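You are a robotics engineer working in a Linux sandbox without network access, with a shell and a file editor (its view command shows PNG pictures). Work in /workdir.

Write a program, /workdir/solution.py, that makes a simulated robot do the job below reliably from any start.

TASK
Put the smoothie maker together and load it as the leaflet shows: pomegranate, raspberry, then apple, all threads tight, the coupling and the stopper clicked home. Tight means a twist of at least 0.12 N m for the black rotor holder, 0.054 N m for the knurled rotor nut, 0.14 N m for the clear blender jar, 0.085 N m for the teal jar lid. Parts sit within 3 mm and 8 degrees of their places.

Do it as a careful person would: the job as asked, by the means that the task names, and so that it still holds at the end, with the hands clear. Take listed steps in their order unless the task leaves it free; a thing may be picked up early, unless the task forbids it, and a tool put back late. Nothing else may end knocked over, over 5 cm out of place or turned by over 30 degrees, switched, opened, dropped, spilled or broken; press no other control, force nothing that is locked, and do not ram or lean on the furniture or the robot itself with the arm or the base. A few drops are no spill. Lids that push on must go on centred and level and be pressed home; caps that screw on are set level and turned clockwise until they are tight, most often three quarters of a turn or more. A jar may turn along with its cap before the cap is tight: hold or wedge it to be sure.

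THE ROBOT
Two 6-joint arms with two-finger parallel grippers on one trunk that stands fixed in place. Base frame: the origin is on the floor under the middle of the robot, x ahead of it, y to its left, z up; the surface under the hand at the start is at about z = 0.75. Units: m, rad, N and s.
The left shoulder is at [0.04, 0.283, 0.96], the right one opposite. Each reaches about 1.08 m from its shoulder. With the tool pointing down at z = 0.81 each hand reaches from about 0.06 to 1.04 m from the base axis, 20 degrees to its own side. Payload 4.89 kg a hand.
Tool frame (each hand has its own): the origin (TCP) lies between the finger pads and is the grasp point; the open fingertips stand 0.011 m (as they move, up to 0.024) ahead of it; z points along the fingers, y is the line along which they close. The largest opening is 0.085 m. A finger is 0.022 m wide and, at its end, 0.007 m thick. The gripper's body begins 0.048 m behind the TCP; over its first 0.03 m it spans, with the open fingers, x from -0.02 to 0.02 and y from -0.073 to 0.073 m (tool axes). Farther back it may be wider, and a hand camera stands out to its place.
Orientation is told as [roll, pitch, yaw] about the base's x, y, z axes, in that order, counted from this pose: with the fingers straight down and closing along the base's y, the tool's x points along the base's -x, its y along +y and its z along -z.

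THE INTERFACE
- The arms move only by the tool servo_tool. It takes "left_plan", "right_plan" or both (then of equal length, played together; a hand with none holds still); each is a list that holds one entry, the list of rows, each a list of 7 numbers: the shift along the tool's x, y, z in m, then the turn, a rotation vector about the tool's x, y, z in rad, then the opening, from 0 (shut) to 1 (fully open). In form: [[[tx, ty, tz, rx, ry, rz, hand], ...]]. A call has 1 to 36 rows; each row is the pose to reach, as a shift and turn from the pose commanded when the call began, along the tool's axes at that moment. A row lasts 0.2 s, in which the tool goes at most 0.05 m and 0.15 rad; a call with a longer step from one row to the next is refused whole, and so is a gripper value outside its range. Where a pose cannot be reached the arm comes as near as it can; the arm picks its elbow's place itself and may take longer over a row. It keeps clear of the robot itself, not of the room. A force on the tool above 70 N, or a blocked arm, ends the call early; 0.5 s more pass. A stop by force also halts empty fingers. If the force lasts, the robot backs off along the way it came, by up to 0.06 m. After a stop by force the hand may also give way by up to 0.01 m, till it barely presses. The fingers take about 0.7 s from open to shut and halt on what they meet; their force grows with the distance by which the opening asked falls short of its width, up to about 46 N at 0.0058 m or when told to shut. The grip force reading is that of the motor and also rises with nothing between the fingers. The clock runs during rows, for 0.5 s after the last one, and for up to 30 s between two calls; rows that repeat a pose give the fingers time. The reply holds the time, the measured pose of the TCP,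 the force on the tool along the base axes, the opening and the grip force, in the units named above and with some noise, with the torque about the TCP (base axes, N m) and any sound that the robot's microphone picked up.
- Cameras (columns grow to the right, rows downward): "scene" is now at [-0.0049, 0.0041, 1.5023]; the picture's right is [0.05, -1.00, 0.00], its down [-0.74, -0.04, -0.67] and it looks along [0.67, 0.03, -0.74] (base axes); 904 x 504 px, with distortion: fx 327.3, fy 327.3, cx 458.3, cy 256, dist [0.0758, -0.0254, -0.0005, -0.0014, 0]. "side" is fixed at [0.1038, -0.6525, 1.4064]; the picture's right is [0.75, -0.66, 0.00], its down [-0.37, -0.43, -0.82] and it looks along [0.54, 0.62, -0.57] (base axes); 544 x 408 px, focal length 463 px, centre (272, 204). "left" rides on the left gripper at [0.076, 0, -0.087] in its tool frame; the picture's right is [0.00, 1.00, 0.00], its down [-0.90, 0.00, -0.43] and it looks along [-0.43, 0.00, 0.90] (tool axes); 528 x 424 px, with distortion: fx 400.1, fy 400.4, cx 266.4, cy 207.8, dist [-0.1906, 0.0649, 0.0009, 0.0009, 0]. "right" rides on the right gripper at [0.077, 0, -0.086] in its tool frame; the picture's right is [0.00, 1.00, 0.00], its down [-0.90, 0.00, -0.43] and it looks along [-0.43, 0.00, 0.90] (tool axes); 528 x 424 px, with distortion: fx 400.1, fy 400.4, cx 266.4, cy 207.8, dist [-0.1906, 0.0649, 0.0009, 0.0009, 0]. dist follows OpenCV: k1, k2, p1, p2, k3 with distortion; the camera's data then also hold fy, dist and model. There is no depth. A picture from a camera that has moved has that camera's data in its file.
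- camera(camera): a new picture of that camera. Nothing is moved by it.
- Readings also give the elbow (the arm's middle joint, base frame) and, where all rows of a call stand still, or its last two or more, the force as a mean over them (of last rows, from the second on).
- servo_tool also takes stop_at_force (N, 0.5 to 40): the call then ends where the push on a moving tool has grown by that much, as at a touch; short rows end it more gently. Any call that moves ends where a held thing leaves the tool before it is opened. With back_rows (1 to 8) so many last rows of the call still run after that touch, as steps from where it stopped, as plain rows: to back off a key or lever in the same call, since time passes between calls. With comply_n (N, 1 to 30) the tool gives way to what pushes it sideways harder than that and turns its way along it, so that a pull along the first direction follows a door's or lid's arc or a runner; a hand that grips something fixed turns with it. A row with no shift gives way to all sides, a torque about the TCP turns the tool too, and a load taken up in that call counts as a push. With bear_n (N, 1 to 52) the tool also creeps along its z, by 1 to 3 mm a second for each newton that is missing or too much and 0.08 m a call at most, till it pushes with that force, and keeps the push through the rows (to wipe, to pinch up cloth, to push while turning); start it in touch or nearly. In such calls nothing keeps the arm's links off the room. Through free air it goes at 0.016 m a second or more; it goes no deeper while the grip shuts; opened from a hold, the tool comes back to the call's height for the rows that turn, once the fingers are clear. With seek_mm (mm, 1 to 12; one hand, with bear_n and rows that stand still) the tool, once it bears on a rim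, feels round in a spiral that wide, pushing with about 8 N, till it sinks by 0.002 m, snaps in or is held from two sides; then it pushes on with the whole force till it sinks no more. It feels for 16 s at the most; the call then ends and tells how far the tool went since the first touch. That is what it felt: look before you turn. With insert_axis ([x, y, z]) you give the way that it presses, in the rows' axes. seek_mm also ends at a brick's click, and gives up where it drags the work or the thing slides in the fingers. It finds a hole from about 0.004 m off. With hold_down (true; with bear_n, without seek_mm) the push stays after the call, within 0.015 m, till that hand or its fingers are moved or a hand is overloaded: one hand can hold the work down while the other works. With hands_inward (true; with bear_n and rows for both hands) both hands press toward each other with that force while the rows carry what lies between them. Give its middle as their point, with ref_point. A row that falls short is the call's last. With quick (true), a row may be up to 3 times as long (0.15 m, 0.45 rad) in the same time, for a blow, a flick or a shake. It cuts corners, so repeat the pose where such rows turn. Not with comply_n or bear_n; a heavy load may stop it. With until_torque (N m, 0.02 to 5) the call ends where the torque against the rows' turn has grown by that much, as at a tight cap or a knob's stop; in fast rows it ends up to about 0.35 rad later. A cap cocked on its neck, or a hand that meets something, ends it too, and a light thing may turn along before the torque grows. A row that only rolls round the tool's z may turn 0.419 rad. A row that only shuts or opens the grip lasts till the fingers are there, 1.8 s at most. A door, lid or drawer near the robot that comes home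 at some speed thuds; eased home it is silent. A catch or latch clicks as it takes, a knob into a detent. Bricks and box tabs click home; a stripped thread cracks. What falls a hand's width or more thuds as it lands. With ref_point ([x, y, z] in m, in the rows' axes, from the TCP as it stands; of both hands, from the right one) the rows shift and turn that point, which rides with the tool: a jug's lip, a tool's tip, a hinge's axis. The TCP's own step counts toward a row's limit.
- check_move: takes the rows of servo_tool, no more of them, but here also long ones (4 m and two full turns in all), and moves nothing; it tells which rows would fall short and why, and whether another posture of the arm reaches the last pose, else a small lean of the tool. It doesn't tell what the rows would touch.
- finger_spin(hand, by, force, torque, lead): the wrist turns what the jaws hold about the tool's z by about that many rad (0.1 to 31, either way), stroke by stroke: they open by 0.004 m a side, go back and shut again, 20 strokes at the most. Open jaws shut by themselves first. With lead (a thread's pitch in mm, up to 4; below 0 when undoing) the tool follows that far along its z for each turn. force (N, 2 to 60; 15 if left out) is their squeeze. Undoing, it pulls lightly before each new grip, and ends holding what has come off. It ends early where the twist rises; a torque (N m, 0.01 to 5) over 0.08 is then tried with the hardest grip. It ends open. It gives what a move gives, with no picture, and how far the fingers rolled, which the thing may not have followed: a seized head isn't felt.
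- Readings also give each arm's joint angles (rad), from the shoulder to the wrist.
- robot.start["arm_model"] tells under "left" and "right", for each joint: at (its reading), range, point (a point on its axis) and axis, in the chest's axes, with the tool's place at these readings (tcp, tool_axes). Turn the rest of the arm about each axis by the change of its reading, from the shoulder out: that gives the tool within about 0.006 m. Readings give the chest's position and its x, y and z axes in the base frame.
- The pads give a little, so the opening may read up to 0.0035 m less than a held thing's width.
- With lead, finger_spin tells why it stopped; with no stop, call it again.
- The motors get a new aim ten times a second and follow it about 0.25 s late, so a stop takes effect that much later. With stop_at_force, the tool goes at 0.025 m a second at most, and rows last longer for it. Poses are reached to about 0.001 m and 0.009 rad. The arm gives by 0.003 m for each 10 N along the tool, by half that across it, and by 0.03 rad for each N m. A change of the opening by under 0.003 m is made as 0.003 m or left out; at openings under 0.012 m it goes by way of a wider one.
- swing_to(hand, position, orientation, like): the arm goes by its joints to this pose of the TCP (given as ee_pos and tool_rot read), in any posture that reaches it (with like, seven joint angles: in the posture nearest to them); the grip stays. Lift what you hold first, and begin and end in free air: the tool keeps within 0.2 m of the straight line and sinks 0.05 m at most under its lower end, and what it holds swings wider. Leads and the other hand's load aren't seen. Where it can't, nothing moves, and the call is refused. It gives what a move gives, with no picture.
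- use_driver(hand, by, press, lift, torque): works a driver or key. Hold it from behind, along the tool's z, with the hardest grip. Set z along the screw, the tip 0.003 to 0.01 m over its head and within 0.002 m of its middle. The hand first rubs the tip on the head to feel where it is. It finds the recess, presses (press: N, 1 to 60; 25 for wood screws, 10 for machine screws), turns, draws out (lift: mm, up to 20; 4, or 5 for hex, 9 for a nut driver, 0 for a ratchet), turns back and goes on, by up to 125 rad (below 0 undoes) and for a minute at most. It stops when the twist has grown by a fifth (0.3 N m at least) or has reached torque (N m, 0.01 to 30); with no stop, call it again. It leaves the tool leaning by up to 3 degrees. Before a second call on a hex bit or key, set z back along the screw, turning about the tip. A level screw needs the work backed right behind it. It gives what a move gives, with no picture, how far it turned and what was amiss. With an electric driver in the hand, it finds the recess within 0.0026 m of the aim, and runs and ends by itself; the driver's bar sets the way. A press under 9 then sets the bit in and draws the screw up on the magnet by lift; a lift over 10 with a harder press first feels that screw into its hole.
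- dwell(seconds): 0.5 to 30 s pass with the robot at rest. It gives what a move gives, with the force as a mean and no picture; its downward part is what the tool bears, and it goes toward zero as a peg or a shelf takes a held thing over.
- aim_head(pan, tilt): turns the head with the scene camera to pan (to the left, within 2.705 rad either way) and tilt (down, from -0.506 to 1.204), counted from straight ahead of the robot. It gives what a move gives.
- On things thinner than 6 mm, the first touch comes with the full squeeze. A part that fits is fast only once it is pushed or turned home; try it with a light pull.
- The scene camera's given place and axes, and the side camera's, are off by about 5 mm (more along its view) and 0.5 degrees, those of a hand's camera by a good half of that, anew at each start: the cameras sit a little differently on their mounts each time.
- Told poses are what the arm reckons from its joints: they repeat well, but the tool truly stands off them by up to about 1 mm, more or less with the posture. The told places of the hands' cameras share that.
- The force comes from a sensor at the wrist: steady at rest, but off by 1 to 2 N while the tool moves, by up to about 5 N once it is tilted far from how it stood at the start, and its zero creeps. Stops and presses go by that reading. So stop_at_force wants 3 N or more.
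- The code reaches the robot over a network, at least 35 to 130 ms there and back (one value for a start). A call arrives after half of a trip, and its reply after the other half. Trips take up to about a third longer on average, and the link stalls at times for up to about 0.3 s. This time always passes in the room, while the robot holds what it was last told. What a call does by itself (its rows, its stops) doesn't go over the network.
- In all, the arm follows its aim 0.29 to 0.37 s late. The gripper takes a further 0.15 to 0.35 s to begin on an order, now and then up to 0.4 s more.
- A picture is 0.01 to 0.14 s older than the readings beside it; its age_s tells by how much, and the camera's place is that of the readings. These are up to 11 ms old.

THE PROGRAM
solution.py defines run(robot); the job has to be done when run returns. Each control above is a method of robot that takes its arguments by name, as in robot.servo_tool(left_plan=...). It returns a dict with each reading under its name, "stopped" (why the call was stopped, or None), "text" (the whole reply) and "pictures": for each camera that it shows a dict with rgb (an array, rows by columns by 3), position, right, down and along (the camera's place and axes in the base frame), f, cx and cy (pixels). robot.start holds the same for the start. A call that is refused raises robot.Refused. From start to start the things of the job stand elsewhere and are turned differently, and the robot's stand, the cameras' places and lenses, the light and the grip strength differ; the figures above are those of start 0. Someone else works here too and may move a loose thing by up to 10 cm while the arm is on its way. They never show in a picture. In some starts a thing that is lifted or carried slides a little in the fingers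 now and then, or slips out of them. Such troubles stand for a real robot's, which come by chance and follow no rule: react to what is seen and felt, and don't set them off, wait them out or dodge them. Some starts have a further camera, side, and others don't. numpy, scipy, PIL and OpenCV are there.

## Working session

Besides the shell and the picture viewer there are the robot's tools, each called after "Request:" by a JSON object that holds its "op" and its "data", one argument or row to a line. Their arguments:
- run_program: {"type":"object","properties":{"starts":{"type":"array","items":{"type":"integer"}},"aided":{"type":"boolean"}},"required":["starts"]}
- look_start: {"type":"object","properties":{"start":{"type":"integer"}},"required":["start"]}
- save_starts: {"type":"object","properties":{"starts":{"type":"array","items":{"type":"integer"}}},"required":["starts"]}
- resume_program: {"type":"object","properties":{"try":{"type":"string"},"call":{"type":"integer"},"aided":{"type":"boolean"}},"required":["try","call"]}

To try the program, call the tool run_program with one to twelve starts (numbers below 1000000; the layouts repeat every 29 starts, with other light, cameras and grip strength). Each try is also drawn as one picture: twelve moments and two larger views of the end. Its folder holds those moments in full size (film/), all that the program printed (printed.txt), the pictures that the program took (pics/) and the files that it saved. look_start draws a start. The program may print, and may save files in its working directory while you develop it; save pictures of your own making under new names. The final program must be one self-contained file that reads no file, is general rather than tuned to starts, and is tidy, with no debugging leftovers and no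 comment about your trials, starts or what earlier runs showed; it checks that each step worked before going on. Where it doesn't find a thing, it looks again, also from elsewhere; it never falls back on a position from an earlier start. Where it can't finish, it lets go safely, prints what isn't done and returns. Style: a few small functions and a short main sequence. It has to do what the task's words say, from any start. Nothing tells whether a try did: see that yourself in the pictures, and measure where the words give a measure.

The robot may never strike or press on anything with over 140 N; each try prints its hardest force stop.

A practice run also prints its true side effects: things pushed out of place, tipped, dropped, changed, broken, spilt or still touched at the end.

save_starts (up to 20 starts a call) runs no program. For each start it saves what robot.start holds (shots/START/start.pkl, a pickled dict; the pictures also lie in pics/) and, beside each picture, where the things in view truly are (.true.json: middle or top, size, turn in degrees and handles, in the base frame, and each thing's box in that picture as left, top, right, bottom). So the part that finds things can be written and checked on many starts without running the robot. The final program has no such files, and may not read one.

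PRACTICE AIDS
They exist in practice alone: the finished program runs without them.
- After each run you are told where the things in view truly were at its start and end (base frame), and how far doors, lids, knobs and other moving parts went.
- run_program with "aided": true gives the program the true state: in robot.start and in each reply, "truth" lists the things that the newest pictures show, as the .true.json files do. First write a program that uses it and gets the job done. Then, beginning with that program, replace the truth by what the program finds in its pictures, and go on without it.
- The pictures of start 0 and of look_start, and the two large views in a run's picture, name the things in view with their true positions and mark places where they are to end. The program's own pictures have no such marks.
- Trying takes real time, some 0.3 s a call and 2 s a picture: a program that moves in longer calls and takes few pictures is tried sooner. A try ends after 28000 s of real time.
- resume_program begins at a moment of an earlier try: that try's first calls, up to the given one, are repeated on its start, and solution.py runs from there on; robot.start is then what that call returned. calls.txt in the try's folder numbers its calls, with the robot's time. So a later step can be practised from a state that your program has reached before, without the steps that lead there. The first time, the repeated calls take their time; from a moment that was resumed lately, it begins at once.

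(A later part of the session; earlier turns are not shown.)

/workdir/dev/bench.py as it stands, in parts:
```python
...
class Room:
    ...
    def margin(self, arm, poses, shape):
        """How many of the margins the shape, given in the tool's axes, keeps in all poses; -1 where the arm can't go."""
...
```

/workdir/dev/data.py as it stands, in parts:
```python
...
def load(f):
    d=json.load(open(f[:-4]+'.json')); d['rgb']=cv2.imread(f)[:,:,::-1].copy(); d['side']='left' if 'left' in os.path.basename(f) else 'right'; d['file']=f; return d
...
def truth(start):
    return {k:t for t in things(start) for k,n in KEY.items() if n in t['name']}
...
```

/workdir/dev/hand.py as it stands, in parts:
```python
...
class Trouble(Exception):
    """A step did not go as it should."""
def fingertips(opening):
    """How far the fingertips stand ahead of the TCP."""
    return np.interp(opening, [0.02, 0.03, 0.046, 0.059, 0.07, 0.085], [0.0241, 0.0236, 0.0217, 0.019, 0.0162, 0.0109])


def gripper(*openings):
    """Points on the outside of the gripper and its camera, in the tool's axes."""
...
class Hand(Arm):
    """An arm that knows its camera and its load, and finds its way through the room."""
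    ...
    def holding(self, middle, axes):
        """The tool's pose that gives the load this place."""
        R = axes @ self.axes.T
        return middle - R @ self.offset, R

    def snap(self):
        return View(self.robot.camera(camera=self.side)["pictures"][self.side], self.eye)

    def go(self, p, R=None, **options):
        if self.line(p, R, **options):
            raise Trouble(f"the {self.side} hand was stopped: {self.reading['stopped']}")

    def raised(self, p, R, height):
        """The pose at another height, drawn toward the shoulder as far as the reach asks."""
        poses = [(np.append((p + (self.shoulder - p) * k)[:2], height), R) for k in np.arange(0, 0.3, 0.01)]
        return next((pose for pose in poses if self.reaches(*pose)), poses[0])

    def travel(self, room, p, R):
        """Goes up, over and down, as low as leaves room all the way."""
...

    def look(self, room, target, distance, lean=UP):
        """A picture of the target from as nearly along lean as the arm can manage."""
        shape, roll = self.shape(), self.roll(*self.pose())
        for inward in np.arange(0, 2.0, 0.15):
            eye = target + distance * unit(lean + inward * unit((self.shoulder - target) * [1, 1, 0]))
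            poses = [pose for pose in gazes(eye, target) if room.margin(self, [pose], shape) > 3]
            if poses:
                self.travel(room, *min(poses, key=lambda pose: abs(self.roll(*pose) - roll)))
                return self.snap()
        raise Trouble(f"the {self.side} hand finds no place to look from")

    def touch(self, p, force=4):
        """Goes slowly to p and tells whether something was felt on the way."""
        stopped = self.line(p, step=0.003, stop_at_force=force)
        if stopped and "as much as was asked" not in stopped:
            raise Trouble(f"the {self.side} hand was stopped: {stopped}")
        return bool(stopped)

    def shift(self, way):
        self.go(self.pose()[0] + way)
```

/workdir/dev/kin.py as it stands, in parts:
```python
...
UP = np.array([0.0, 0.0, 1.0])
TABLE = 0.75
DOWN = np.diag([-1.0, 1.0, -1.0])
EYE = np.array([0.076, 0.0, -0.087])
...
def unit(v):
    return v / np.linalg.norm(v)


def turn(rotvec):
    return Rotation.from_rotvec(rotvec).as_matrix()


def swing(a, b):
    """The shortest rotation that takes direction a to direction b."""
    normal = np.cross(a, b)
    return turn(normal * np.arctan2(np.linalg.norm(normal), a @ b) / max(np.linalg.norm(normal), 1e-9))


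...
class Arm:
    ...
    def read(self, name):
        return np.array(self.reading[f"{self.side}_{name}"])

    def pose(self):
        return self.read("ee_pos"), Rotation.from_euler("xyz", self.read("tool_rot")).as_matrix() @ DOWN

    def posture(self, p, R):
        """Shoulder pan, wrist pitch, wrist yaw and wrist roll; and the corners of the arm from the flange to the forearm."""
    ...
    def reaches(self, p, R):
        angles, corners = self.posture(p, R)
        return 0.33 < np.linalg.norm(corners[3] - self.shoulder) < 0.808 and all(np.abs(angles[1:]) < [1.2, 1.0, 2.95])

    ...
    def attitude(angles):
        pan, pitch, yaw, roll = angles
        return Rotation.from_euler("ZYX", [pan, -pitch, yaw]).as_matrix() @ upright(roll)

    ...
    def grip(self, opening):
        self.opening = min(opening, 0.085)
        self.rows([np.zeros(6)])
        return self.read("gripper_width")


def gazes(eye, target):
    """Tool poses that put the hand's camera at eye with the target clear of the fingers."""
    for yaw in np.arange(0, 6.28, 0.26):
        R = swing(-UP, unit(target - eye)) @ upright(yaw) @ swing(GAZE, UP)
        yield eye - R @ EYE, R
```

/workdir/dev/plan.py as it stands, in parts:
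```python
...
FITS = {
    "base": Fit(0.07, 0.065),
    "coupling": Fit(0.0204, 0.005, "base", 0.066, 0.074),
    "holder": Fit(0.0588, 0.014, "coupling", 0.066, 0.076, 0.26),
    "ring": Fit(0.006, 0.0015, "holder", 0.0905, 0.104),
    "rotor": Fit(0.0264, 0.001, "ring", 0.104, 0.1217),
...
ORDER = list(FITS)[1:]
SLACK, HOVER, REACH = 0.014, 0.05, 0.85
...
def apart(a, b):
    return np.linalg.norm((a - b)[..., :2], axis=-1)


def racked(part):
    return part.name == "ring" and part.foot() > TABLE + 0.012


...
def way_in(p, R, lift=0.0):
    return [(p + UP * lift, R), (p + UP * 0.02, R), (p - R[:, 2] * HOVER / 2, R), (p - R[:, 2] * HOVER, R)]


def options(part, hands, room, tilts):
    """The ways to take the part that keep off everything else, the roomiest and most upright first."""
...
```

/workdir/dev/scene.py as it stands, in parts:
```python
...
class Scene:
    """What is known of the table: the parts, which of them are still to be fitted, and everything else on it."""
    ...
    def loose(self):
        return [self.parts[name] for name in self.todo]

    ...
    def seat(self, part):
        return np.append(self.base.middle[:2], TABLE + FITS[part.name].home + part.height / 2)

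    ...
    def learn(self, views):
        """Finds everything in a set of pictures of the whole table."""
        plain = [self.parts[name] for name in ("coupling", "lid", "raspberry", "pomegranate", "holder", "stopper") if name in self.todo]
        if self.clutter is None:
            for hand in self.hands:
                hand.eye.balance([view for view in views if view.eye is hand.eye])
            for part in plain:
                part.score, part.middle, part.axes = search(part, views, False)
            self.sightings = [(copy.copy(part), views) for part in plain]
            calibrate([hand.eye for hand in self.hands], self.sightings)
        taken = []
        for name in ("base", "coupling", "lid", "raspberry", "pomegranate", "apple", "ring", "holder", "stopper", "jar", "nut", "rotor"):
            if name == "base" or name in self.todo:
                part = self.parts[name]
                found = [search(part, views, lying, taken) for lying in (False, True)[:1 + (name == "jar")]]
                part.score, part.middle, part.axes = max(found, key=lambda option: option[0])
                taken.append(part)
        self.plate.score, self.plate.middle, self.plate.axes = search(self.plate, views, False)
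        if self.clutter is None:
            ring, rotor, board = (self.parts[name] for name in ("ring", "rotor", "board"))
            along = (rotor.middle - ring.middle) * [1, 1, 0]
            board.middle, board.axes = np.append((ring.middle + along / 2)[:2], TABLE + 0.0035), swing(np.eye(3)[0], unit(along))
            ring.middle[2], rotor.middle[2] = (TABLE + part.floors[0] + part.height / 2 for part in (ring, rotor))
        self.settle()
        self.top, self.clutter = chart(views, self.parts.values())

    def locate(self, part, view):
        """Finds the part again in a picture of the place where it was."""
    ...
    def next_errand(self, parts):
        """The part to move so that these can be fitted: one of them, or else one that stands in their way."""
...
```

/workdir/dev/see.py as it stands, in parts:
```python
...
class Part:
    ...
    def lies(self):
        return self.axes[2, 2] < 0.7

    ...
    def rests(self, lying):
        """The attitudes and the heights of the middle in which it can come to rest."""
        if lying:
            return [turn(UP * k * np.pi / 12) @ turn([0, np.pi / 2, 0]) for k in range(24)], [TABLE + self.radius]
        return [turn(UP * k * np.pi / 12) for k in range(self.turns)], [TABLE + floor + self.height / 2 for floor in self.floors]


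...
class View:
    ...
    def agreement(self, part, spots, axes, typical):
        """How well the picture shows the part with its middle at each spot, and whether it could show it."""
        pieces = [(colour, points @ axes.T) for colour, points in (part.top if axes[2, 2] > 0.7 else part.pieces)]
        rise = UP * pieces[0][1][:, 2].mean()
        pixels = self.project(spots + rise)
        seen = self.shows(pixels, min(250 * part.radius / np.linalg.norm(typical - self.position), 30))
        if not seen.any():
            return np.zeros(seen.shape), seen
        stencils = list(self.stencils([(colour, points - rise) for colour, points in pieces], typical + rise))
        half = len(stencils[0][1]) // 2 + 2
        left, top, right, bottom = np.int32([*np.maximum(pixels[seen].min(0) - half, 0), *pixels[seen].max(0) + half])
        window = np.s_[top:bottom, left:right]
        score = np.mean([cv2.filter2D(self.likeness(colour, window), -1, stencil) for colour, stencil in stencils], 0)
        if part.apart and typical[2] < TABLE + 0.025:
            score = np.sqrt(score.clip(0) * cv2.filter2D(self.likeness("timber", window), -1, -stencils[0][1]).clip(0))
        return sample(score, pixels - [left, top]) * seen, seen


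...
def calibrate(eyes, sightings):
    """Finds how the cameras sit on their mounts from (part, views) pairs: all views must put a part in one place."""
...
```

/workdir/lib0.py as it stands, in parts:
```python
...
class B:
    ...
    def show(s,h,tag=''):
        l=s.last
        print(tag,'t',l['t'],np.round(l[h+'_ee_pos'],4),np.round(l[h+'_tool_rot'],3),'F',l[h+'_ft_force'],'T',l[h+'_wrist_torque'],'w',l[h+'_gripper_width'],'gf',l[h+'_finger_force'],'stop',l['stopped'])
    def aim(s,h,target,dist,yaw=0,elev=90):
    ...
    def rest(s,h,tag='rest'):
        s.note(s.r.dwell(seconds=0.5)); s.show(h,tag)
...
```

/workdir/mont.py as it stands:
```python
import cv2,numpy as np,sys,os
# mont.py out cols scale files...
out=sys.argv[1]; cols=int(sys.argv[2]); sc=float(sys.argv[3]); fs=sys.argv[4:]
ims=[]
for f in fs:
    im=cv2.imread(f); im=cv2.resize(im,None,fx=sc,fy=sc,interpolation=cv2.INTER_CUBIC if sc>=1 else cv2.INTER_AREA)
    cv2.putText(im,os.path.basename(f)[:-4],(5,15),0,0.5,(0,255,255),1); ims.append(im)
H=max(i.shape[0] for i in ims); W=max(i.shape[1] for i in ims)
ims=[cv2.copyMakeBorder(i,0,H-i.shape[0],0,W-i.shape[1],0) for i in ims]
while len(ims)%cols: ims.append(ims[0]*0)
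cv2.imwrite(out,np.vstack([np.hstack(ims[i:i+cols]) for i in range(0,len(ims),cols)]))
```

```bash
cd /workdir; cat > dev/job.py <<'E'
from scene import *
#---
STROKE = (2.6, -2.3)
# The opening of the fingers, the height over the table at which their tips must come to rest, and the push.
PROBES = {"coupling": (0.0, 0.08, 45), "holder": (0.02, 0.104, 5), "ring": (0.0515, 0.0955, 8), "nut": (0.0, 0.127, 5),
          "jar": (0.05, 0.2175, 5), "lid": (0.03, 0.232, 5), "stopper": (0.0, 0.243, 35)}
STILL = [np.zeros(6)] * 4


def survey(scene):
    """Looks over the whole table from above, each hand on its side."""
    views = []
    for hand in scene.hands:
        hand.go(*hand.raised(*hand.pose(), hand.rest[0][2]))
        hand.go(*hand.rest)
    for hand in scene.hands:
        hand.grip(0.085)
        for x, y in [(0.46, 0.31), *((x, 0.1) for x in (0.46, 0.62, 0.78, 0.92)), *((x, 0.31) for x in (0.92, 0.78, 0.62))]:
            roll, target = hand.roll(*hand.pose()), np.array([x + 0.06 * (x > 0.9), y * hand.sign, TABLE])
            poses = [pose for pose in gazes(np.array([x, y * hand.sign, 1.2]), target) if hand.reaches(*pose)]
            hand.go(*min(poses, key=lambda pose: abs(pose[1][0, 1]) + 0.1 * abs(hand.roll(*pose) - roll)))
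            views.append(hand.snap())
        hand.go(*hand.rest)
    scene.learn(views)
    note("survey", *[f"{p.name[:4]} {p.score:.2f} {err(p, p.middle)}" for p in scene.parts.values()])  #dev


def tune(scene):
    """Has each hand look at a near part from three sides, which tells how its camera sits."""
    for hand in scene.hands:
        part = min((scene.parts[name] for name in ("coupling", "lid", "stopper", "holder")),
                   key=lambda part: abs(apart(part.middle, hand.shoulder) - 0.6))
        room, views = use(scene, hand), []
        for roll in (2.1, 0.0, -2.1):
            views.append(hand.look(room, part.middle, 0.2, roll))
        scene.sightings.append((copy.copy(part), views))
    calibrate([hand.eye for hand in scene.hands], scene.sightings)
    note("mounts", *[(hand.eye.mount * 1000).round(1) for hand in scene.hands])  #dev


def use(scene, hand):
    """Sends the other hands to rest, and gives the room in which this one moves."""
    room = scene.room()
    for other in scene.hands:
        if other is not hand and apart(other.pose()[0], other.rest[0]) > 0.02:
            other.travel(room, *other.rest)
    return room


def close_in(scene, part, choose):
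    """Brings a hand over the part, and again if it has been moved meanwhile. Gives the plan to take it."""
    plan = choose(part)
    for _ in range(4):
        above = plan.hand.look(use(scene, plan.hand), part.middle, 0.24, plan.hand.roll(plan.p, plan.R))
        scene.locate(part, above)
        plan = choose(part)
        room = use(scene, plan.hand)
        plan.hand.grip(plan.width + SLACK)
        plan.hand.travel(room, *way_in(plan.p, plan.R)[-1])
        score, middle, _ = fit(part, [plan.hand.snap()], part.middle, [part.axes], [part.middle[2]])
        note("hover", part.name, plan.hand.side, "m", plan.margin, "tilt", np.hypot(*plan.R[:2, 2]).round(2), "score %.2f" % score, mm(middle - part.middle), err(part, middle))  #dev
        if score > 0.35 * part.score and apart(middle, part.middle) < 0.006:
            return plan
    raise Trouble(f"the {part.name} can't be made out")


def take(scene, part, choose, lift=0.02):
    plan = close_in(scene, part, choose)
    hand, on_rack = plan.hand, racked(part)
    hand.go(*way_in(plan.p, plan.R)[-1])
    if hand.touch(plan.p, 6) and np.linalg.norm(hand.pose()[0] - plan.p) > 0.003:
        raise Trouble(f"the fingers met something beside the {part.name}")
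    hand.grip(0)
    p, R = hand.pose()
    axes = R.T @ part.axes
    hand.load, hand.offset, hand.axes = part, plan.R.T @ (part.middle - plan.p) + UP * R[2, 2] * (plan.p - p)[2], plan.R.T @ part.axes
    note("gripped", part.name, hand.read("gripper_width"), mm(p - plan.p))  #dev
    if not (0.02 if on_rack else plan.width - 0.005) < hand.read("gripper_width") < plan.width + 0.003:
        hand.load = None
        raise Trouble(f"the {part.name} is not in the grip")
    part.middle = None
    for _ in range(5 * on_rack):
        hand.rows([[0, 0, -0.0015, 0, 0, 0]] * 2)
    hand.go(p + UP * lift, step=0.008)
    return plan


def let_go(hand, middle):
    """Opens the fingers and draws the hand back from the part, which stays at middle."""
    part, (p, R) = hand.load, hand.pose()
    if part.name == "ring" and hand.read("gripper_width") > 0.015:
        for opening in np.arange(0.035, 0.066, 0.006):
            hand.grip(opening)
    hand.grip(hand.read("gripper_width") + 0.011)
    hand.load, part.middle, part.axes = None, middle, R @ hand.axes
    part.axes = swing(part.axes[:, 2], unit(part.axes[:, 2] * [1, 1, 0]) if part.lies() else UP) @ part.axes
    hand.go(p - R[:, 2] * HOVER, step=0.02)


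def put_down(scene, hand, p, R):
    hand.travel(scene.room(), p + UP * 0.02, R)
    hand.touch(p - UP * 0.008)
    middle = hand.pose()[0] + R @ hand.offset
    note("put", hand.load.name, mm(hand.pose()[0] - p))  #dev
    let_go(hand, np.append(middle[:2], (p + R @ hand.offset)[2]))


def make_room(scene, parts):
    """Moves parts to free places until each of these can be taken from straight above."""
    for _ in range(20):
        part = scene.next_errand(parts)
        if part is None:
            return
        scene.shifted.add(part.name)
        plan = take(scene, part, scene.errand)
        put_down(scene, plan.hand, *plan.put)
    raise Trouble("the parts can't be laid out")


def draw_nearer(scene):
    """Draws the base a little toward the robot if no hand could stand upright over the whole machine."""
    base = scene.base
    hand = min(scene.hands, key=lambda hand: apart(hand.shoulder, base.middle))
    short = apart(hand.shoulder, base.middle) - REACH
    if short > 0 and scene.todo == ORDER:
        goal = base.middle + unit((hand.shoulder - base.middle) * [1, 1, 0]) * min(short + 0.008, 0.035)
        plan = take(scene, base, lambda part: options(part, [hand], scene.room(part), [0.0])[0], 0.005)
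        p, R = hand.holding(goal, plan.R @ hand.axes)
        hand.touch(p + UP * 0.005, 8)
        hand.touch(hand.pose()[0] - UP * 0.006)
        let_go(hand, np.append(hand.pose()[0][:2], goal[2]))


def aim(scene, hand, part):
    """Looks past the held part at its place, and gives the pose that holds it there with its foot on the table's level."""
    mark, room, R = scene.parts[FITS[part.name].mark], scene.room(), hand.attitude([hand.posture(scene.base.middle, DOWN)[0][0], 0, 0, STROKE[0]])
    hang = hand.offset[2] + part.height / 2
    height = max(mark.middle[2] + mark.height / 2 + 0.11, TABLE + FITS[part.name].rim + hang + 0.025)
    hand.travel(room, np.append(mark.middle[:2] - R[:2, 0] * (EYE[0] - max(mark.radius, 0.027)), height), R)
    view = hand.snap()
    scene.locate(mark, view)
    p, R0 = hand.pose()
    score, middle, _ = fit(part, [view], p + R0 @ hand.offset, [R0 @ hand.axes], [(p + R0 @ hand.offset)[2]])
    note("held", part.name, "score %.2f" % score, mm(R0.T @ (middle - p) - hand.offset), "true", mm(R0.T @ (true(part) - p) - hand.offset), "tilt", tilt(part), "w", hand.read("gripper_width"))  #dev
    if score < 0.35 * part.score or apart(middle, p + R0 @ hand.offset) > 0.005:
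        raise Trouble(f"the {part.name} has slid in the fingers")
    hand.offset[0] = (R0.T @ (middle - p))[0]
    return hand.holding(np.append(scene.base.middle[:2], TABLE + part.height / 2), R @ hand.axes)


def set_on(scene, hand, part):
    """Lowers the part into its place, feeling for the way in where it meets a rim."""
    _, _, _, home, rim, _ = FITS[part.name]
    p, R = aim(scene, hand, part)
    hand.travel(scene.room(), p + UP * (rim + 0.02), R)
    hand.go(p + UP * (rim + 0.018), R)
    free = hand.read("ft_force")[2], hand.read("wrist_torque")[2]
    felt = hand.touch(p + UP * (rim - 0.011 if home < rim - 0.02 else home - 0.003))
    note("set", part.name, felt, "foot %.4f" % (hand.pose()[0] - p)[2], mm(hand.pose()[0] - p)[:2], hand.read("ft_force"))  #dev
    if felt and (hand.pose()[0] - p)[2] > rim - 0.0025 and part.name != "ring":
        hand.rows(STILL, bear_n=25 if part.name == "coupling" else 8, seek_mm=5)
        note("seek", "foot %.4f" % (hand.pose()[0] - p)[2], mm(hand.pose()[0] - p)[:2], extra(hand))  #dev
    if (hand.pose()[0] - p)[2] > rim + 0.001 - 0.003 * (rim - home > 0.015) + 0.003 * (part.name == "ring"):
        raise Trouble(f"the {part.name} doesn't go in")
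    return free


def twist(hand, angle, step, **options):
    """Turns the held part clockwise about its own axis while pressing on it; tells whether the torque ended that."""
    for count in np.diff(np.append(np.arange(0, round(angle / step), 36), round(angle / step))):
        rows = [[0, 0, 0, 0, 0, step * (k + 1)] for k in range(count)]
        stopped = hand.rows(rows, bear_n=6, ref_point=[float(x) for x in hand.offset], **options)
        if stopped and "torque grew" not in stopped:
            raise Trouble(f"the {hand.load.name} can't be turned: {stopped}")
        if stopped:
            return True
    return False


def screw(hand, part, free):
    """Screws the part on, stroke by stroke, and tightens it in small steps."""
    goal = FITS[part.name].twist
    for stroke in range(12):
        if twist(hand, hand.roll(*hand.pose()) - STROKE[1], 0.07, until_torque=0.3 * goal):
            for _ in range(20):
                note("  tighten", hand.read("wrist_torque")[2] - free[1], hand.roll(*hand.pose()).round(3), hand.pose()[0][2], hand.read("ft_force"))  #dev
                if hand.read("wrist_torque")[2] - free[1] > goal:
                    return
                if hand.roll(*hand.pose()) < STROKE[1] - 0.5:
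                    break
                twist(hand, 0.025, 0.025)
        p, R = hand.pose()
        note("stroke", part.name, p, hand.roll(p, R).round(2), hand.read("ft_force"), hand.read("wrist_torque"))  #dev
        if stroke == 0:
            hand.rows([[0, 0, -0.0035, 0, 0, 0]] * 4)
            note("pull", hand.read("ft_force")[2] - free[0], mm(hand.pose()[0] - p))  #dev
            if hand.read("ft_force")[2] > free[0] - 2:
                raise Trouble(f"the thread of the {part.name} doesn't take")
            hand.rows([[0, 0, 0.002, 0, 0, 0]])
        back, middle = STROKE[0] - hand.roll(p, R), p + R @ (hand.offset * [1, 1, 0])
        hand.grip(FITS[part.name].width + 0.011)
        hand.rows([[0, 0, 0, 0, 0, -back * k / 14] for k in range(1, 15)])
        hand.go(middle, turn(UP * back) @ swing(R[:, 2], -UP) @ R)
        hand.offset[:2] = 0
        hand.grip(0)
    raise Trouble(f"the {part.name} doesn't get tight")


def probe(hand, part):
    """Presses on the part with the fingertips, and checks by their height that it is home."""
    opening, top, push = PROBES[part.name]
    hand.grip(opening)
    p = np.append(part.middle[:2], TABLE + top + fingertips(opening))
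    hand.go(p + UP * 0.022)
    hand.touch(p - UP * 0.004)
    first = hand.pose()[0][2] - p[2]  #dev
    hand.rows(STILL * 3, bear_n=push)
    proud = hand.pose()[0][2] - p[2]
    note("probe", part.name, "%.4f %.4f" % (first, proud), hand.read("ft_force"), extra(hand))  #dev
    hand.go(p + UP * 0.025, step=0.02)
    if abs(proud) > 0.0022:
        raise Trouble(f"the {part.name} is not home")


def check(scene, hand, part):
    """Sees from above that the part lies in its place."""
    view = hand.look(scene.room(), part.middle, 0.2 + TABLE + FITS[part.name].rim - part.middle[2], hand.roll(*hand.pose()))
    score, middle, _ = fit(part, [view], part.middle, part.rests(False)[0], [part.middle[2]])
    note("check", part.name, "%.2f" % score, mm(middle - part.middle), err(part, part.middle), tilt(part))  #dev
    if score < 0.15 or apart(middle, part.middle) > 0.006:
        raise Trouble(f"the {part.name} is not seen in its place")


def mount(scene, part):
    make_room(scene, [part])
    hand = take(scene, part, scene.fitting).hand
    free = set_on(scene, hand, part)
    if FITS[part.name].twist:
        screw(hand, part, free)
    p, R = hand.pose()
    scene.base.middle[:2] = (p + R @ hand.offset)[:2]
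    let_go(hand, scene.seat(part))
    if part.name in PROBES:
        probe(hand, part)
    else:
        check(scene, hand, part)
    scene.todo.remove(part.name)
    done(hand, part)  #dev


def run(robot):
    robot = Log(robot)  #dev
    scene = Scene([Hand(robot, side) for side in ("left", "right")])
    try:
        survey(scene)
        tune(scene)
        draw_nearer(scene)
        make_room(scene, scene.loose())
        while scene.todo:
            mount(scene, scene.loose()[0])
        use(scene, None)
    except Trouble as trouble:
        print("Trouble:", trouble)
    print("Not done: " + ", ".join(scene.todo) if scene.todo else "The smoothie maker is put together and loaded.")
E
cat > dev/tail.py <<'E'


# ---- development only ----
KEY={'base':'motor base','ring':'sealing ring','rotor':'steel rotor','pomegranate':'pomegranate puck','raspberry':'raspberry puck','apple':'apple puck','coupling':'coupling','holder':'holder','nut':'rotor nut','jar':'blender jar','lid':'jar lid','stopper':'stopper','plate':'white plate','board':'drying board'}
class G: truth={}; notes=None; n=0; t=0; pic=0
def note(*a):
    G.notes.write(f'[{G.n} t{G.t:.0f} p{G.pic}] '+' '.join(str(x.round(4).tolist()).replace(' ','') if isinstance(x,np.ndarray) else ('%.3f'%x if isinstance(x,float) else str(x)) for x in a)+'\n')
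def mm(v): return (np.asarray(v)*1000).round(1)
def true(part): return np.array(G.truth[part.name]['centre']) if part.name in G.truth else np.full(3,np.nan)
def tilt(part): return G.truth.get(part.name,{}).get('tilt')
def err(part,middle): return 'e'+str(mm(middle-true(part)).tolist()).replace(' ','') if part.name in G.truth else ''
def said(rep): return [l[:170] for l in rep['text'].split('\n') if not l.startswith(('left','right','chest','head','t:'))] or ''
def extra(hand): return said(hand.reading)
def done(hand,part): note('DONE',part.name)
class Log:
    def __init__(s,r): s._r=r; s.start=r.start; s.Refused=r.Refused; s.f=open('log.txt','w',buffering=1); G.notes=open('notes.txt','w',buffering=1); G.truth={}; G.n=0; G.pic=0
    def __getattr__(s,name):
        fn=getattr(s._r,name)
        def call(**kw):
            rep=fn(**kw); G.n+=1; G.pic+=name=='camera'
            for t in rep.get('truth') or []:
                for k,n in KEY.items():
                    if n in t['name']: G.truth[k]=t
            hs=[h for h in ('left','right') if h+'_plan' in kw or kw.get('hand')==h]
            o=' '.join(f'{k}={v}' for k,v in kw.items() if not k.endswith('_plan') and k!='ref_point')
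            ln=f'{G.n} {name[:6]} {o} '
            if 't' in rep:
                G.t=rep['t']; ln+=f"t{rep['t']} "
                for h in hs:
                    if h+'_plan' in kw: ln+=f"n{len(kw[h+'_plan'][0])} g{kw[h+'_plan'][0][-1][6]*85:.0f} "
                    ln+=f"{h[0].upper()} {rep[h+'_ee_pos']} {rep[h+'_tool_rot']} F{rep[h+'_ft_force']} T{rep[h+'_wrist_torque']} w{rep[h+'_gripper_width']} ".replace(', ',',')
                ln+=str(said(rep))
                if 'heard' in rep['text'] or (rep['stopped'] and 'asked' not in rep['stopped']): note('>>',said(rep))
            s.f.write(ln+'\n'); return rep
        return call
E
cat > build.py <<'E'
import sys,re
final=len(sys.argv)>1 and sys.argv[1]=='final'
out=open('dev/kin.py').read().rstrip()
for n in ('see','bench','hand','plan','scene','job'):
    out+='\n\n\n'+open(f'dev/{n}.py').read().split('#---\n')[1].rstrip()
out+='\n'
if final: out=''.join(l for l in out.splitlines(True) if not l.rstrip().endswith('#dev'))
else:
    out+=open('dev/tail.py').read()
    if len(sys.argv)>1: out+=open(sys.argv[1]).read()
open('solution.py','w').write(out); compile(out,'solution.py','exec'); print(len(out.splitlines()),'lines')
E
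python3 - <<'E'
s=open('/workdir/dev/hand.py').read()
old=s[s.index('    def look('):s.index('    def touch(')]
new='''    def look(self, room, target, distance, roll):
        """A picture of the target from as nearly above as the arm can manage, with about this roll of the wrist."""
        shape = gripper(self.opening, 0.085)
        for inward in np.arange(0, 2.0, 0.15):
            eye = target + distance * unit(UP + inward * unit((self.shoulder - target) * [1, 1, 0]))
            poses = [pose for pose in gazes(eye, target) if room.margin(self, [pose], shape) > 3]
            if poses:
                self.travel(room, *min(poses, key=lambda pose: abs(self.roll(*pose) - roll)))
                self.grip(0.085)
                return self.snap()
        raise Trouble(f"the {self.side} hand finds no place to look from")

'''
s=s.replace(old,new); s=s[:s.index('\n    def shift(')]
open('/workdir/dev/hand.py','w').write(s)
s=open('/workdir/dev/kin.py').read()
s=s.replace('''        self.opening = min(opening, 0.085)
        self.rows([np.zeros(6)])
        return self.read("gripper_width")
''','''        if self.opening != min(opening, 0.085):
            self.opening = min(opening, 0.085)
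            self.rows([np.zeros(6)])
''')
open('/workdir/dev/kin.py','w').write(s)
s=open('/workdir/dev/job.py').read().replace("    axes = R.T @ part.axes\n","")
open('/workdir/dev/job.py','w').write(s)
E
python3 build.py
```

```text
1005 lines
```

Request:
{"op": "run_program", "data": {
  "starts": [0],
  "aided": true
}}

```text
start 0: the program ran to its end; ended at 314 s after 149 calls; force stops 0; side effects: none; picture: runs/028_start0/film.png
truly, at the start (base frame, m): white motor base middle [0.796, -0.031, 0.788], turned -14.0 degrees; pink sealing ring middle [0.774, 0.115, 0.768], turned -65.0 degrees; steel rotor middle [0.856, 0.154, 0.771], turned -65.0 degrees; frozen pomegranate puck middle [0.573, -0.286, 0.763], turned -83.0 degrees; frozen raspberry puck middle [0.577, -0.194, 0.763], turned 115.0 degrees; frozen apple puck middle [0.758, -0.325, 0.763], turned -37.0 degrees; orange drive coupling middle [0.603, 0.046, 0.757], turned 169.0 degrees; black rotor holder middle [0.567, -0.056, 0.777], turned -66.0 degrees; knurled rotor nut middle [0.7, -0.033, 0.756], turned 110.0 degrees; clear blender jar middle [0.545, 0.149, 0.779], turned -173.0 degrees; teal jar lid middle [0.661, 0.112, 0.76], turned 171.0 degrees; white stopper middle [0.65, 0.036, 0.759], turned -17.0 degrees; long white plate middle [0.75, -0.23, 0.753], turned -90.0 degrees; red bottle cap middle [0.63, -0.395, 0.758], turned -90.0 degrees; pink bottle cap middle [0.695, -0.395, 0.758], turned -90.0 degrees; pomegranate shot bottle middle [0.77, -0.395, 0.79], turned -90.0 degrees
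truly, at the end (base frame, m): white motor base middle [0.796, -0.031, 0.788], turned -14.0 degrees; pink sealing ring middle [0.499, 0.039, 0.752], turned -85.0 degrees; steel rotor middle [0.66, -0.1, 0.755], turned -79.0 degrees; frozen pomegranate puck middle [0.573, -0.286, 0.763], turned -83.0 degrees; frozen raspberry puck middle [0.577, -0.194, 0.763], turned 115.0 degrees; frozen apple puck middle [0.758, -0.325, 0.763], turned -37.0 degrees; orange drive coupling middle [0.603, 0.046, 0.757], turned 169.0 degrees; black rotor holder middle [0.567, -0.056, 0.777], turned -66.0 degrees; knurled rotor nut middle [0.7, -0.033, 0.756], turned 110.0 degrees; clear blender jar middle [0.545, 0.149, 0.779], turned -173.0 degrees; teal jar lid middle [0.661, 0.112, 0.76], turned 171.0 degrees; white stopper middle [0.65, 0.036, 0.759], turned -17.0 degrees; small drying board middle [0.819, 0.133, 0.76], turned -64.0 degrees
Trouble: the jar can't be made out
Not done: coupling, holder, ring, rotor, nut, jar, pomegranate, raspberry, apple, lid, stopper
```

```bash
cd /workdir; wc -l dev/{kin,see,bench,hand,plan,scene,job}.py; cat runs/028_start0/notes.txt; ls runs/028_start0/pics | grep png | tr '\n' ' '
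```

```text
  107 dev/kin.py
  241 dev/see.py
   65 dev/bench.py
   85 dev/hand.py
   90 dev/plan.py
  119 dev/scene.py
  263 dev/job.py
  970 total
[39 t69 p16] survey base 0.75 e[-0.9,-0.2,0.0] coup 0.62 e[0.1,0.0,0.0] hold 0.49 e[-2.0,0.8,0.5] ring 0.45 e[0.5,-0.4,0.5] roto 0.38 e[0.3,-0.4,0.0] nut 0.47 e[0.6,-1.3,0.0] jar 0.54 e[1.1,0.4,0.4] pome 0.56 e[-1.9,-0.9,0.0] rasp 0.62 e[-1.0,0.3,0.0] appl 0.55 e[-2.6,-0.1,0.0] lid 0.70 e[0.9,-0.1,0.5] stop 0.66 e[-0.4,-0.8,0.0] plat 0.74 e[-2.1,-0.6,0.5] boar 0.00 e[2.4,0.1,-6.5]
[61 t153 p22] mounts [-1.2,-0.9,-1.0,0.5,8.2,5.4] [-0.3,3.3,-2.7,-6.7,4.0,3.9]
[69 t178 p23] locate ring was 0.45 near 0.61 far 0.61 e[0.8,0.2,0.5] moved [0.3,0.6,0.0] [0.3,0.6,0.0]
[73 t182 p24] hover ring left m 4 tilt 0.000 score 0.61 [0.3,0.0,0.0] e[1.1,0.2,0.5]
[76 t190 p24] gripped ring 0.0588 [-0.3,-0.1,-0.0]
[78 t193 p24] >> ['stopped in row 2 (left hand): the held thing left the tool; the commanded pose is now the measured one']
[86 t204 p24] put ring [0.2,-0.2,5.2]
[99 t223 p25] locate rotor was 0.38 near 0.60 far 0.60 e[1.0,0.0,0.0] moved [6.7,0.4,0.0] [6.7,0.4,0.0]
[103 t228 p26] hover rotor left m 4 tilt 0.000 score 0.50 [0.3,0.3,0.0] e[1.3,0.3,0.0]
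[106 t235 p26] gripped rotor 0.0264 [0.5,-0.0,-0.5]
[111 t244 p26] put rotor [0.5,0.4,-0.3]
[118 t255 p27] locate jar was 0.54 near 0.67 far 0.67 e[0.8,0.4,0.4] moved [-0.3,0.0,0.0] [-0.3,-0.1,0.0]
[122 t264 p28] hover jar left m 4 tilt 0.600 score 0.11 [0.3,-0.9,0.0] e[1.1,-0.5,0.4]
[127 t271 p29] locate jar was 0.54 near 0.67 far 0.67 e[1.0,0.0,0.4] moved [0.2,-0.4,0.0] [0.0,-0.1,0.0]
[131 t280 p30] hover jar left m 4 tilt 0.600 score 0.11 [0.6,0.0,0.0] e[1.6,0.0,0.4]
[136 t288 p31] locate jar was 0.54 near 0.67 far 0.67 e[0.9,0.0,0.4] moved [-0.1,0.0,0.0] [-0.2,-0.1,0.0]
[140 t297 p32] hover jar left m 4 tilt 0.600 score 0.11 [0.3,0.0,0.0] e[1.2,0.0,0.4]
[145 t305 p33] locate jar was 0.54 near 0.67 far 0.67 e[0.9,0.1,0.4] moved [0.0,0.1,0.0] [0.0,0.1,0.0]
[149 t314 p34] hover jar left m 4 tilt 0.600 score 0.11 [0.3,-0.3,0.0] e[1.2,-0.2,0.4]
000_left.png 000_right.png 000_scene.png 000_side.png 008_left.png 011_left.png 013_left.png 017_left.png 019_left.png 021_left.png 024_left.png 026_left.png 030_right.png 033_right.png 035_right.png 038_right.png 040_right.png 042_right.png 045_right.png 047_right.png 054_left.png 058_left.png 062_left.png 070_right.png 073_right.png 077_right.png 087_left.png 091_left.png 121_left.png 125_left.png 142_left.png 147_left.png 152_left.png 157_left.png 162_left.png 167_left.png 172_left.png 177_left.png 
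```

```bash
cd /workdir; r=runs/028_start0/pics; python3 mont.py v/a.png 3 0.9 $r/087_left.png $r/091_left.png $r/121_left.png $r/125_left.png $r/142_left.png $r/147_left.png; sed -n 74,100p runs/028_start0/log.txt | cut -c1-230
```

```text
74 servo_  t183.3 n1 g73 L [0.7747,0.1151,0.8349] [0.002,-0.002,1.309] F[0.3,0.5,0.7] T[-0.07,0.05,0.0] w0.0732 
75 servo_ stop_at_force=6 t187.4 n17 g73 L [0.7746,0.1152,0.7852] [0.002,-0.002,1.309] F[0.4,1.0,0.7] T[-0.14,0.05,0.0] w0.0732 
76 servo_  t189.5 n1 g0 L [0.7745,0.1151,0.7853] [0.002,-0.002,1.309] F[0.4,1.0,0.5] T[-0.14,0.04,0.0] w0.0588 
77 servo_  t190.6 n2 g0 L [0.7744,0.1152,0.7867] [0.002,-0.002,1.309] F[-0.3,0.8,0.6] T[-0.11,-0.06,0.0] w0.0588 
78 servo_  t192.9 n2 g0 L [0.7752,0.1144,0.7944] [-0.007,0.002,1.307] F[0.3,0.7,2.4] T[-0.11,0.03,-0.01] w0.0269 ['stopped in row 2 (left hand): the held thing left the tool; the commanded pose is now the measured one']
79 servo_  t194.1 n2 g0 L [0.7751,0.1146,0.7952] [-0.005,0.002,1.307] F[0.1,0.7,0.0] T[-0.09,0.02,-0.01] w0.0269 
80 servo_  t195.2 n2 g0 L [0.7751,0.1145,0.7965] [-0.005,0.002,1.307] F[0.1,0.6,0.0] T[-0.08,0.03,-0.01] w0.0269 
81 servo_  t196.4 n2 g0 L [0.7751,0.1142,0.7985] [-0.005,0.002,1.307] F[-0.1,0.1,-0.6] T[-0.01,0.0,-0.01] w0.0269 
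82 servo_  t197.4 n1 g0 L [0.7749,0.1155,0.8049] [-0.005,0.002,1.307] F[0.8,0.3,0.3] T[-0.04,0.11,-0.03] w0.0269 
83 servo_  t198.4 n1 g0 L [0.7748,0.1156,0.8388] [-0.005,0.002,1.307] F[0.7,0.6,-0.3] T[-0.09,0.1,-0.02] w0.0269 
84 servo_  t200.7 n8 g0 L [0.5,0.04,0.8391] [-0.004,0.0,1.047] F[-0.3,0.6,0.1] T[-0.07,-0.02,0.0] w0.0269 
85 servo_  t201.9 n2 g0 L [0.5,0.0399,0.7893] [0.004,0.0,1.047] F[0.3,0.0,0.2] T[0.0,0.05,0.01] w0.0269 
86 servo_ stop_at_force=4 t204.1 n10 g0 L [0.5002,0.0398,0.7745] [0.004,0.0,1.047] F[0.9,0.6,1.5] T[-0.08,0.07,0.02] w0.0269 ["stopped in row 8 (left hand): the force on the tool changed by as much as was asked; the commanded pose
87 servo_  t206.7 n1 g35 L [0.4999,0.0397,0.7748] [0.005,0.0,1.047] F[0.5,0.7,0.4] T[-0.1,0.06,0.0] w0.0355 
88 servo_  t207.7 n1 g41 L [0.5001,0.0396,0.7775] [0.0,0.0,1.047] F[-0.7,1.4,6.1] T[-0.14,-0.04,-0.02] w0.0415 
89 servo_  t209.2 n1 g47 L [0.5,0.0396,0.7776] [0.0,0.0,1.047] F[-0.1,0.9,-0.4] T[-0.12,0.0,-0.01] w0.0473 
90 servo_  t210.6 n1 g53 L [0.5,0.0396,0.7776] [0.0,0.0,1.047] F[-0.1,0.7,-0.4] T[-0.1,-0.01,-0.01] w0.0533 
91 servo_  t211.8 n1 g59 L [0.5,0.0396,0.7776] [0.0,0.0,1.047] F[0.1,0.7,-0.3] T[-0.11,0.02,-0.01] w0.0593 
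92 servo_  t213.1 n1 g65 L [0.5,0.0396,0.7776] [0.0,0.0,1.047] F[-0.2,0.7,-0.5] T[-0.09,-0.02,-0.01] w0.0653 
93 servo_  t214.3 n1 g76 L [0.5,0.0396,0.7776] [0.0,0.0,1.047] F[-0.2,0.5,-0.5] T[-0.08,-0.02,-0.02] w0.0761 
94 servo_  t215.6 n3 g76 L [0.5001,0.0398,0.8216] [-0.002,0.0,1.047] F[-0.1,1.0,0.0] T[-0.14,-0.01,-0.01] w0.0763 
95 servo_  t217.8 n3 g76 L [0.5005,0.0396,0.9048] [-0.002,0.0,1.047] F[-0.1,0.0,-0.4] T[0.0,0.01,-0.03] w0.0763 
96 servo_  t220.8 n11 g76 L [0.8686,0.1988,0.9045] [0.007,0.304,1.306] F[1.5,0.8,-0.3] T[-0.15,0.23,-0.06] w0.0763 
97 servo_  t221.7 n1 g76 L [0.8688,0.1981,0.9045] [-0.002,0.302,1.297] F[1.8,0.5,-0.1] T[-0.1,0.27,-0.08] w0.0763 
98 servo_  t222.9 n1 g85 L [0.8688,0.1981,0.9045] [-0.002,0.302,1.297] F[1.8,0.4,-0.3] T[-0.09,0.27,-0.08] w0.0852 
99 camera camera=left 
100 servo_  t225.0 n1 g40 L [0.8688,0.1981,0.9045] [-0.002,0.302,1.297] F[1.7,0.6,-0.1] T[-0.11,0.25,-0.07] w0.0408 
```

View /workdir/v/a.png

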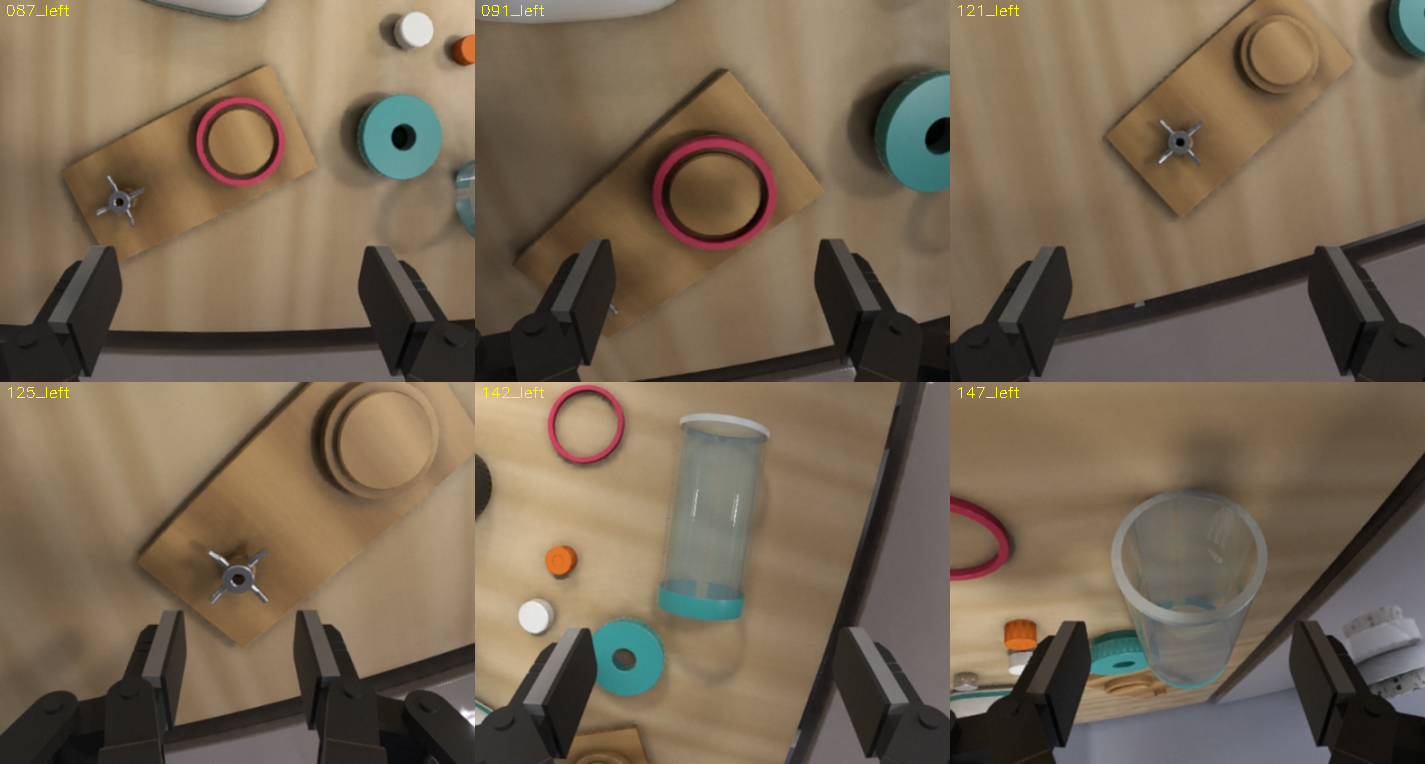

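```bash
cd /workdir; python3 - <<'E'
s=open('dev/see.py').read()
s=s.replace('''        pieces = [(colour, points @ axes.T) for colour, points in (part.top if axes[2, 2] > 0.7 else part.pieces)]
''','''        facing = axes[:, 2] @ unit(self.position - typical) > 0.7
        pieces = [(colour, points @ axes.T) for colour, points in (part.top if facing else part.pieces)]
''')
open('dev/see.py','w').write(s)
E
python3 build.py
```

```text
1006 lines
```

Request:
{"op": "run_program", "data": {
  "starts": [0,3,7],
  "aided": true
}}

```text
start 0: the program ran to its end; ended at 321 s after 150 calls; force stops 0; side effects: mb drive is still touched; picture: runs/029_start0/film.png
truly, at the start (base frame, m): white motor base middle [0.796, -0.031, 0.788], turned -14.0 degrees; pink sealing ring middle [0.774, 0.115, 0.768], turned -65.0 degrees; steel rotor middle [0.856, 0.154, 0.771], turned -65.0 degrees; frozen pomegranate puck middle [0.573, -0.286, 0.763], turned -83.0 degrees; frozen raspberry puck middle [0.577, -0.194, 0.763], turned 115.0 degrees; frozen apple puck middle [0.758, -0.325, 0.763], turned -37.0 degrees; orange drive coupling middle [0.603, 0.046, 0.757], turned 169.0 degrees; black rotor holder middle [0.567, -0.056, 0.777], turned -66.0 degrees; knurled rotor nut middle [0.7, -0.033, 0.756], turned 110.0 degrees; clear blender jar middle [0.545, 0.149, 0.779], turned -173.0 degrees; teal jar lid middle [0.661, 0.112, 0.76], turned 171.0 degrees; white stopper middle [0.65, 0.036, 0.759], turned -17.0 degrees; long white plate middle [0.75, -0.23, 0.753], turned -90.0 degrees; red bottle cap middle [0.63, -0.395, 0.758], turned -90.0 degrees; pink bottle cap middle [0.695, -0.395, 0.758], turned -90.0 degrees; pomegranate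 shot bottle middle [0.77, -0.395, 0.79], turned -90.0 degrees
truly, at the end (base frame, m): white motor base middle [0.796, -0.031, 0.788], turned -14.0 degrees; pink sealing ring middle [0.489, 0.047, 0.752], turned -86.0 degrees; steel rotor middle [0.66, -0.1, 0.755], turned -80.0 degrees; frozen pomegranate puck middle [0.573, -0.286, 0.763], turned -83.0 degrees; frozen raspberry puck middle [0.577, -0.194, 0.763], turned 115.0 degrees; frozen apple puck middle [0.758, -0.325, 0.763], turned -37.0 degrees; orange drive coupling middle [0.774, -0.026, 0.914], turned -160.0 degrees; black rotor holder middle [0.567, -0.056, 0.777], turned -66.0 degrees; knurled rotor nut middle [0.7, -0.033, 0.756], turned 110.0 degrees; clear blender jar middle [0.539, 0.14, 0.811], turned -8.0 degrees; teal jar lid middle [0.661, 0.112, 0.76], turned 171.0 degrees; white stopper middle [0.65, 0.036, 0.759], turned -17.0 degrees; small drying board middle [0.827, 0.129, 0.76], turned -67.0 degrees; long white plate middle [0.75, -0.23, 0.753], turned -90.0 degrees; smoothie maker leaflet middle [0.995, -0.22, 0.883], turned -91.0 degrees; pomegranate shot bottle middle [0.77, -0.395, 0.79], turned -90.0 degrees
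Trouble: the coupling has slid in the fingers
Not done: coupling, holder, ring, rotor, nut, jar, pomegranate, raspberry, apple, lid, stopper

start 3: the program ran to its end; ended at 322 s after 143 calls; force stops 0; side effects: none; picture: runs/029_start3/film.png
truly, at the start (base frame, m): white motor base middle [0.767, -0.001, 0.788], turned -91.0 degrees; pink sealing ring middle [0.815, 0.223, 0.768], turned -99.0 degrees; steel rotor middle [0.905, 0.21, 0.771], turned -99.0 degrees; frozen pomegranate puck middle [0.903, -0.233, 0.763], turned 11.0 degrees; frozen raspberry puck middle [0.599, -0.038, 0.763], turned -103.0 degrees; frozen apple puck middle [0.754, -0.153, 0.77], turned -109.0 degrees; orange drive coupling middle [0.735, 0.198, 0.757], turned -37.0 degrees; black rotor holder middle [0.527, 0.159, 0.777], turned -57.0 degrees; knurled rotor nut middle [0.857, 0.135, 0.756], turned 39.0 degrees; clear blender jar middle [0.907, 0.035, 0.779], turned -94.0 degrees; teal jar lid middle [0.643, 0.104, 0.76], turned -128.0 degrees; white stopper middle [0.767, 0.12, 0.759], turned 159.0 degrees; red bottle cap middle [0.68, -0.295, 0.758], turned -90.0 degrees; pink bottle cap middle [0.68, -0.365, 0.758], turned -90.0 degrees; pink bottle cap middle [0.745, -0.295, 0.758], turned -90.0 degrees; small drying board middle [0.857, 0.217, 0.76], turned -99.0 degrees
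truly, at the end (base frame, m): white motor base middle [0.767, -0.001, 0.788], turned -91.0 degrees; pink sealing ring middle [0.839, 0.217, 0.768], turned -94.0 degrees; steel rotor middle [0.924, 0.205, 0.771], turned -99.0 degrees; frozen pomegranate puck middle [0.903, -0.233, 0.763], turned 11.0 degrees; frozen raspberry puck middle [0.599, -0.038, 0.763], turned -103.0 degrees; frozen apple puck middle [0.62, -0.222, 0.763], turned -109.0 degrees; orange drive coupling middle [0.735, 0.198, 0.757], turned -37.0 degrees; black rotor holder middle [0.527, 0.159, 0.777], turned -57.0 degrees; knurled rotor nut middle [0.857, 0.135, 0.756], turned 39.0 degrees; clear blender jar middle [0.907, 0.035, 0.779], turned -94.0 degrees; teal jar lid middle [0.643, 0.104, 0.76], turned -128.0 degrees; white stopper middle [0.767, 0.12, 0.759], turned 159.0 degrees; long white plate middle [0.8, -0.13, 0.753], turned -90.0 degrees; smoothie maker leaflet middle [1.065, -0.096, 0.883], turned -91.0 degrees; small drying board middle [0.878, 0.212, 0.76], turned -99.0 degrees; raspberry shot bottle middle [0.89, -0.295, 0.79], turned -90.0 degrees
Trouble: the jar can't be made out
Not done: coupling, holder, ring, rotor, nut, jar, pomegranate, raspberry, apple, lid, stopper

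start 7: the program ran to its end; ended at 262 s after 125 calls; force stops 0; side effects: mb rotor is still touched; picture: runs/029_start7/film.png
truly, at the start (base frame, m): white motor base middle [0.706, 0.107, 0.788], turned 164.0 degrees; pink sealing ring middle [0.93, 0.229, 0.768], turned -100.0 degrees; steel rotor middle [1.02, 0.214, 0.771], turned -100.0 degrees; frozen pomegranate puck middle [0.934, -0.265, 0.763], turned -99.0 degrees; frozen raspberry puck middle [0.962, -0.051, 0.763], turned -126.0 degrees; frozen apple puck middle [0.777, -0.053, 0.763], turned 75.0 degrees; orange drive coupling middle [0.742, 0.013, 0.757], turned -179.0 degrees; black rotor holder middle [0.927, 0.08, 0.777], turned -103.0 degrees; knurled rotor nut middle [0.677, -0.134, 0.756], turned -158.0 degrees; clear blender jar middle [0.817, 0.279, 0.779], turned 156.0 degrees; teal jar lid middle [0.673, -0.039, 0.76], turned -14.0 degrees; white stopper middle [0.863, -0.103, 0.759], turned 69.0 degrees; red bottle cap middle [0.78, -0.345, 0.758], turned -90.0 degrees; pink bottle cap middle [0.78, -0.415, 0.758], turned -90.0 degrees; pink bottle cap middle [0.845, -0.345, 0.758], turned -90.0 degrees; yellow bottle cap middle [0.845, -0.415, 0.758], turned -90.0 degrees
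truly, at the end (base frame, m): white motor base middle [0.706, 0.107, 0.788], turned 164.0 degrees; pink sealing ring middle [0.6, 0.219, 0.752], turned -94.0 degrees; steel rotor middle [1.021, 0.22, 0.772], turned -102.0 degrees; frozen pomegranate puck middle [0.934, -0.265, 0.763], turned -99.0 degrees; frozen raspberry puck middle [0.962, -0.051, 0.763], turned -126.0 degrees; frozen apple puck middle [0.777, -0.053, 0.763], turned 75.0 degrees; orange drive coupling middle [0.742, 0.013, 0.757], turned -179.0 degrees; black rotor holder middle [0.58, 0.019, 0.777], turned -117.0 degrees; knurled rotor nut middle [0.677, -0.134, 0.756], turned -158.0 degrees; clear blender jar middle [0.817, 0.279, 0.779], turned 156.0 degrees; teal jar lid middle [0.673, -0.039, 0.76], turned -14.0 degrees; white stopper middle [0.863, -0.103, 0.759], turned 69.0 degrees; small drying board middle [0.974, 0.223, 0.76], turned -98.0 degrees; smoothie maker leaflet middle [1.162, -0.071, 0.883], turned -92.0 degrees; long white plate middle [0.9, -0.18, 0.753], turned -90.0 degrees
Trouble: the rotor is not in the grip
Not done: coupling, holder, ring, rotor, nut, jar, pomegranate, raspberry, apple, lid, stopper
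```

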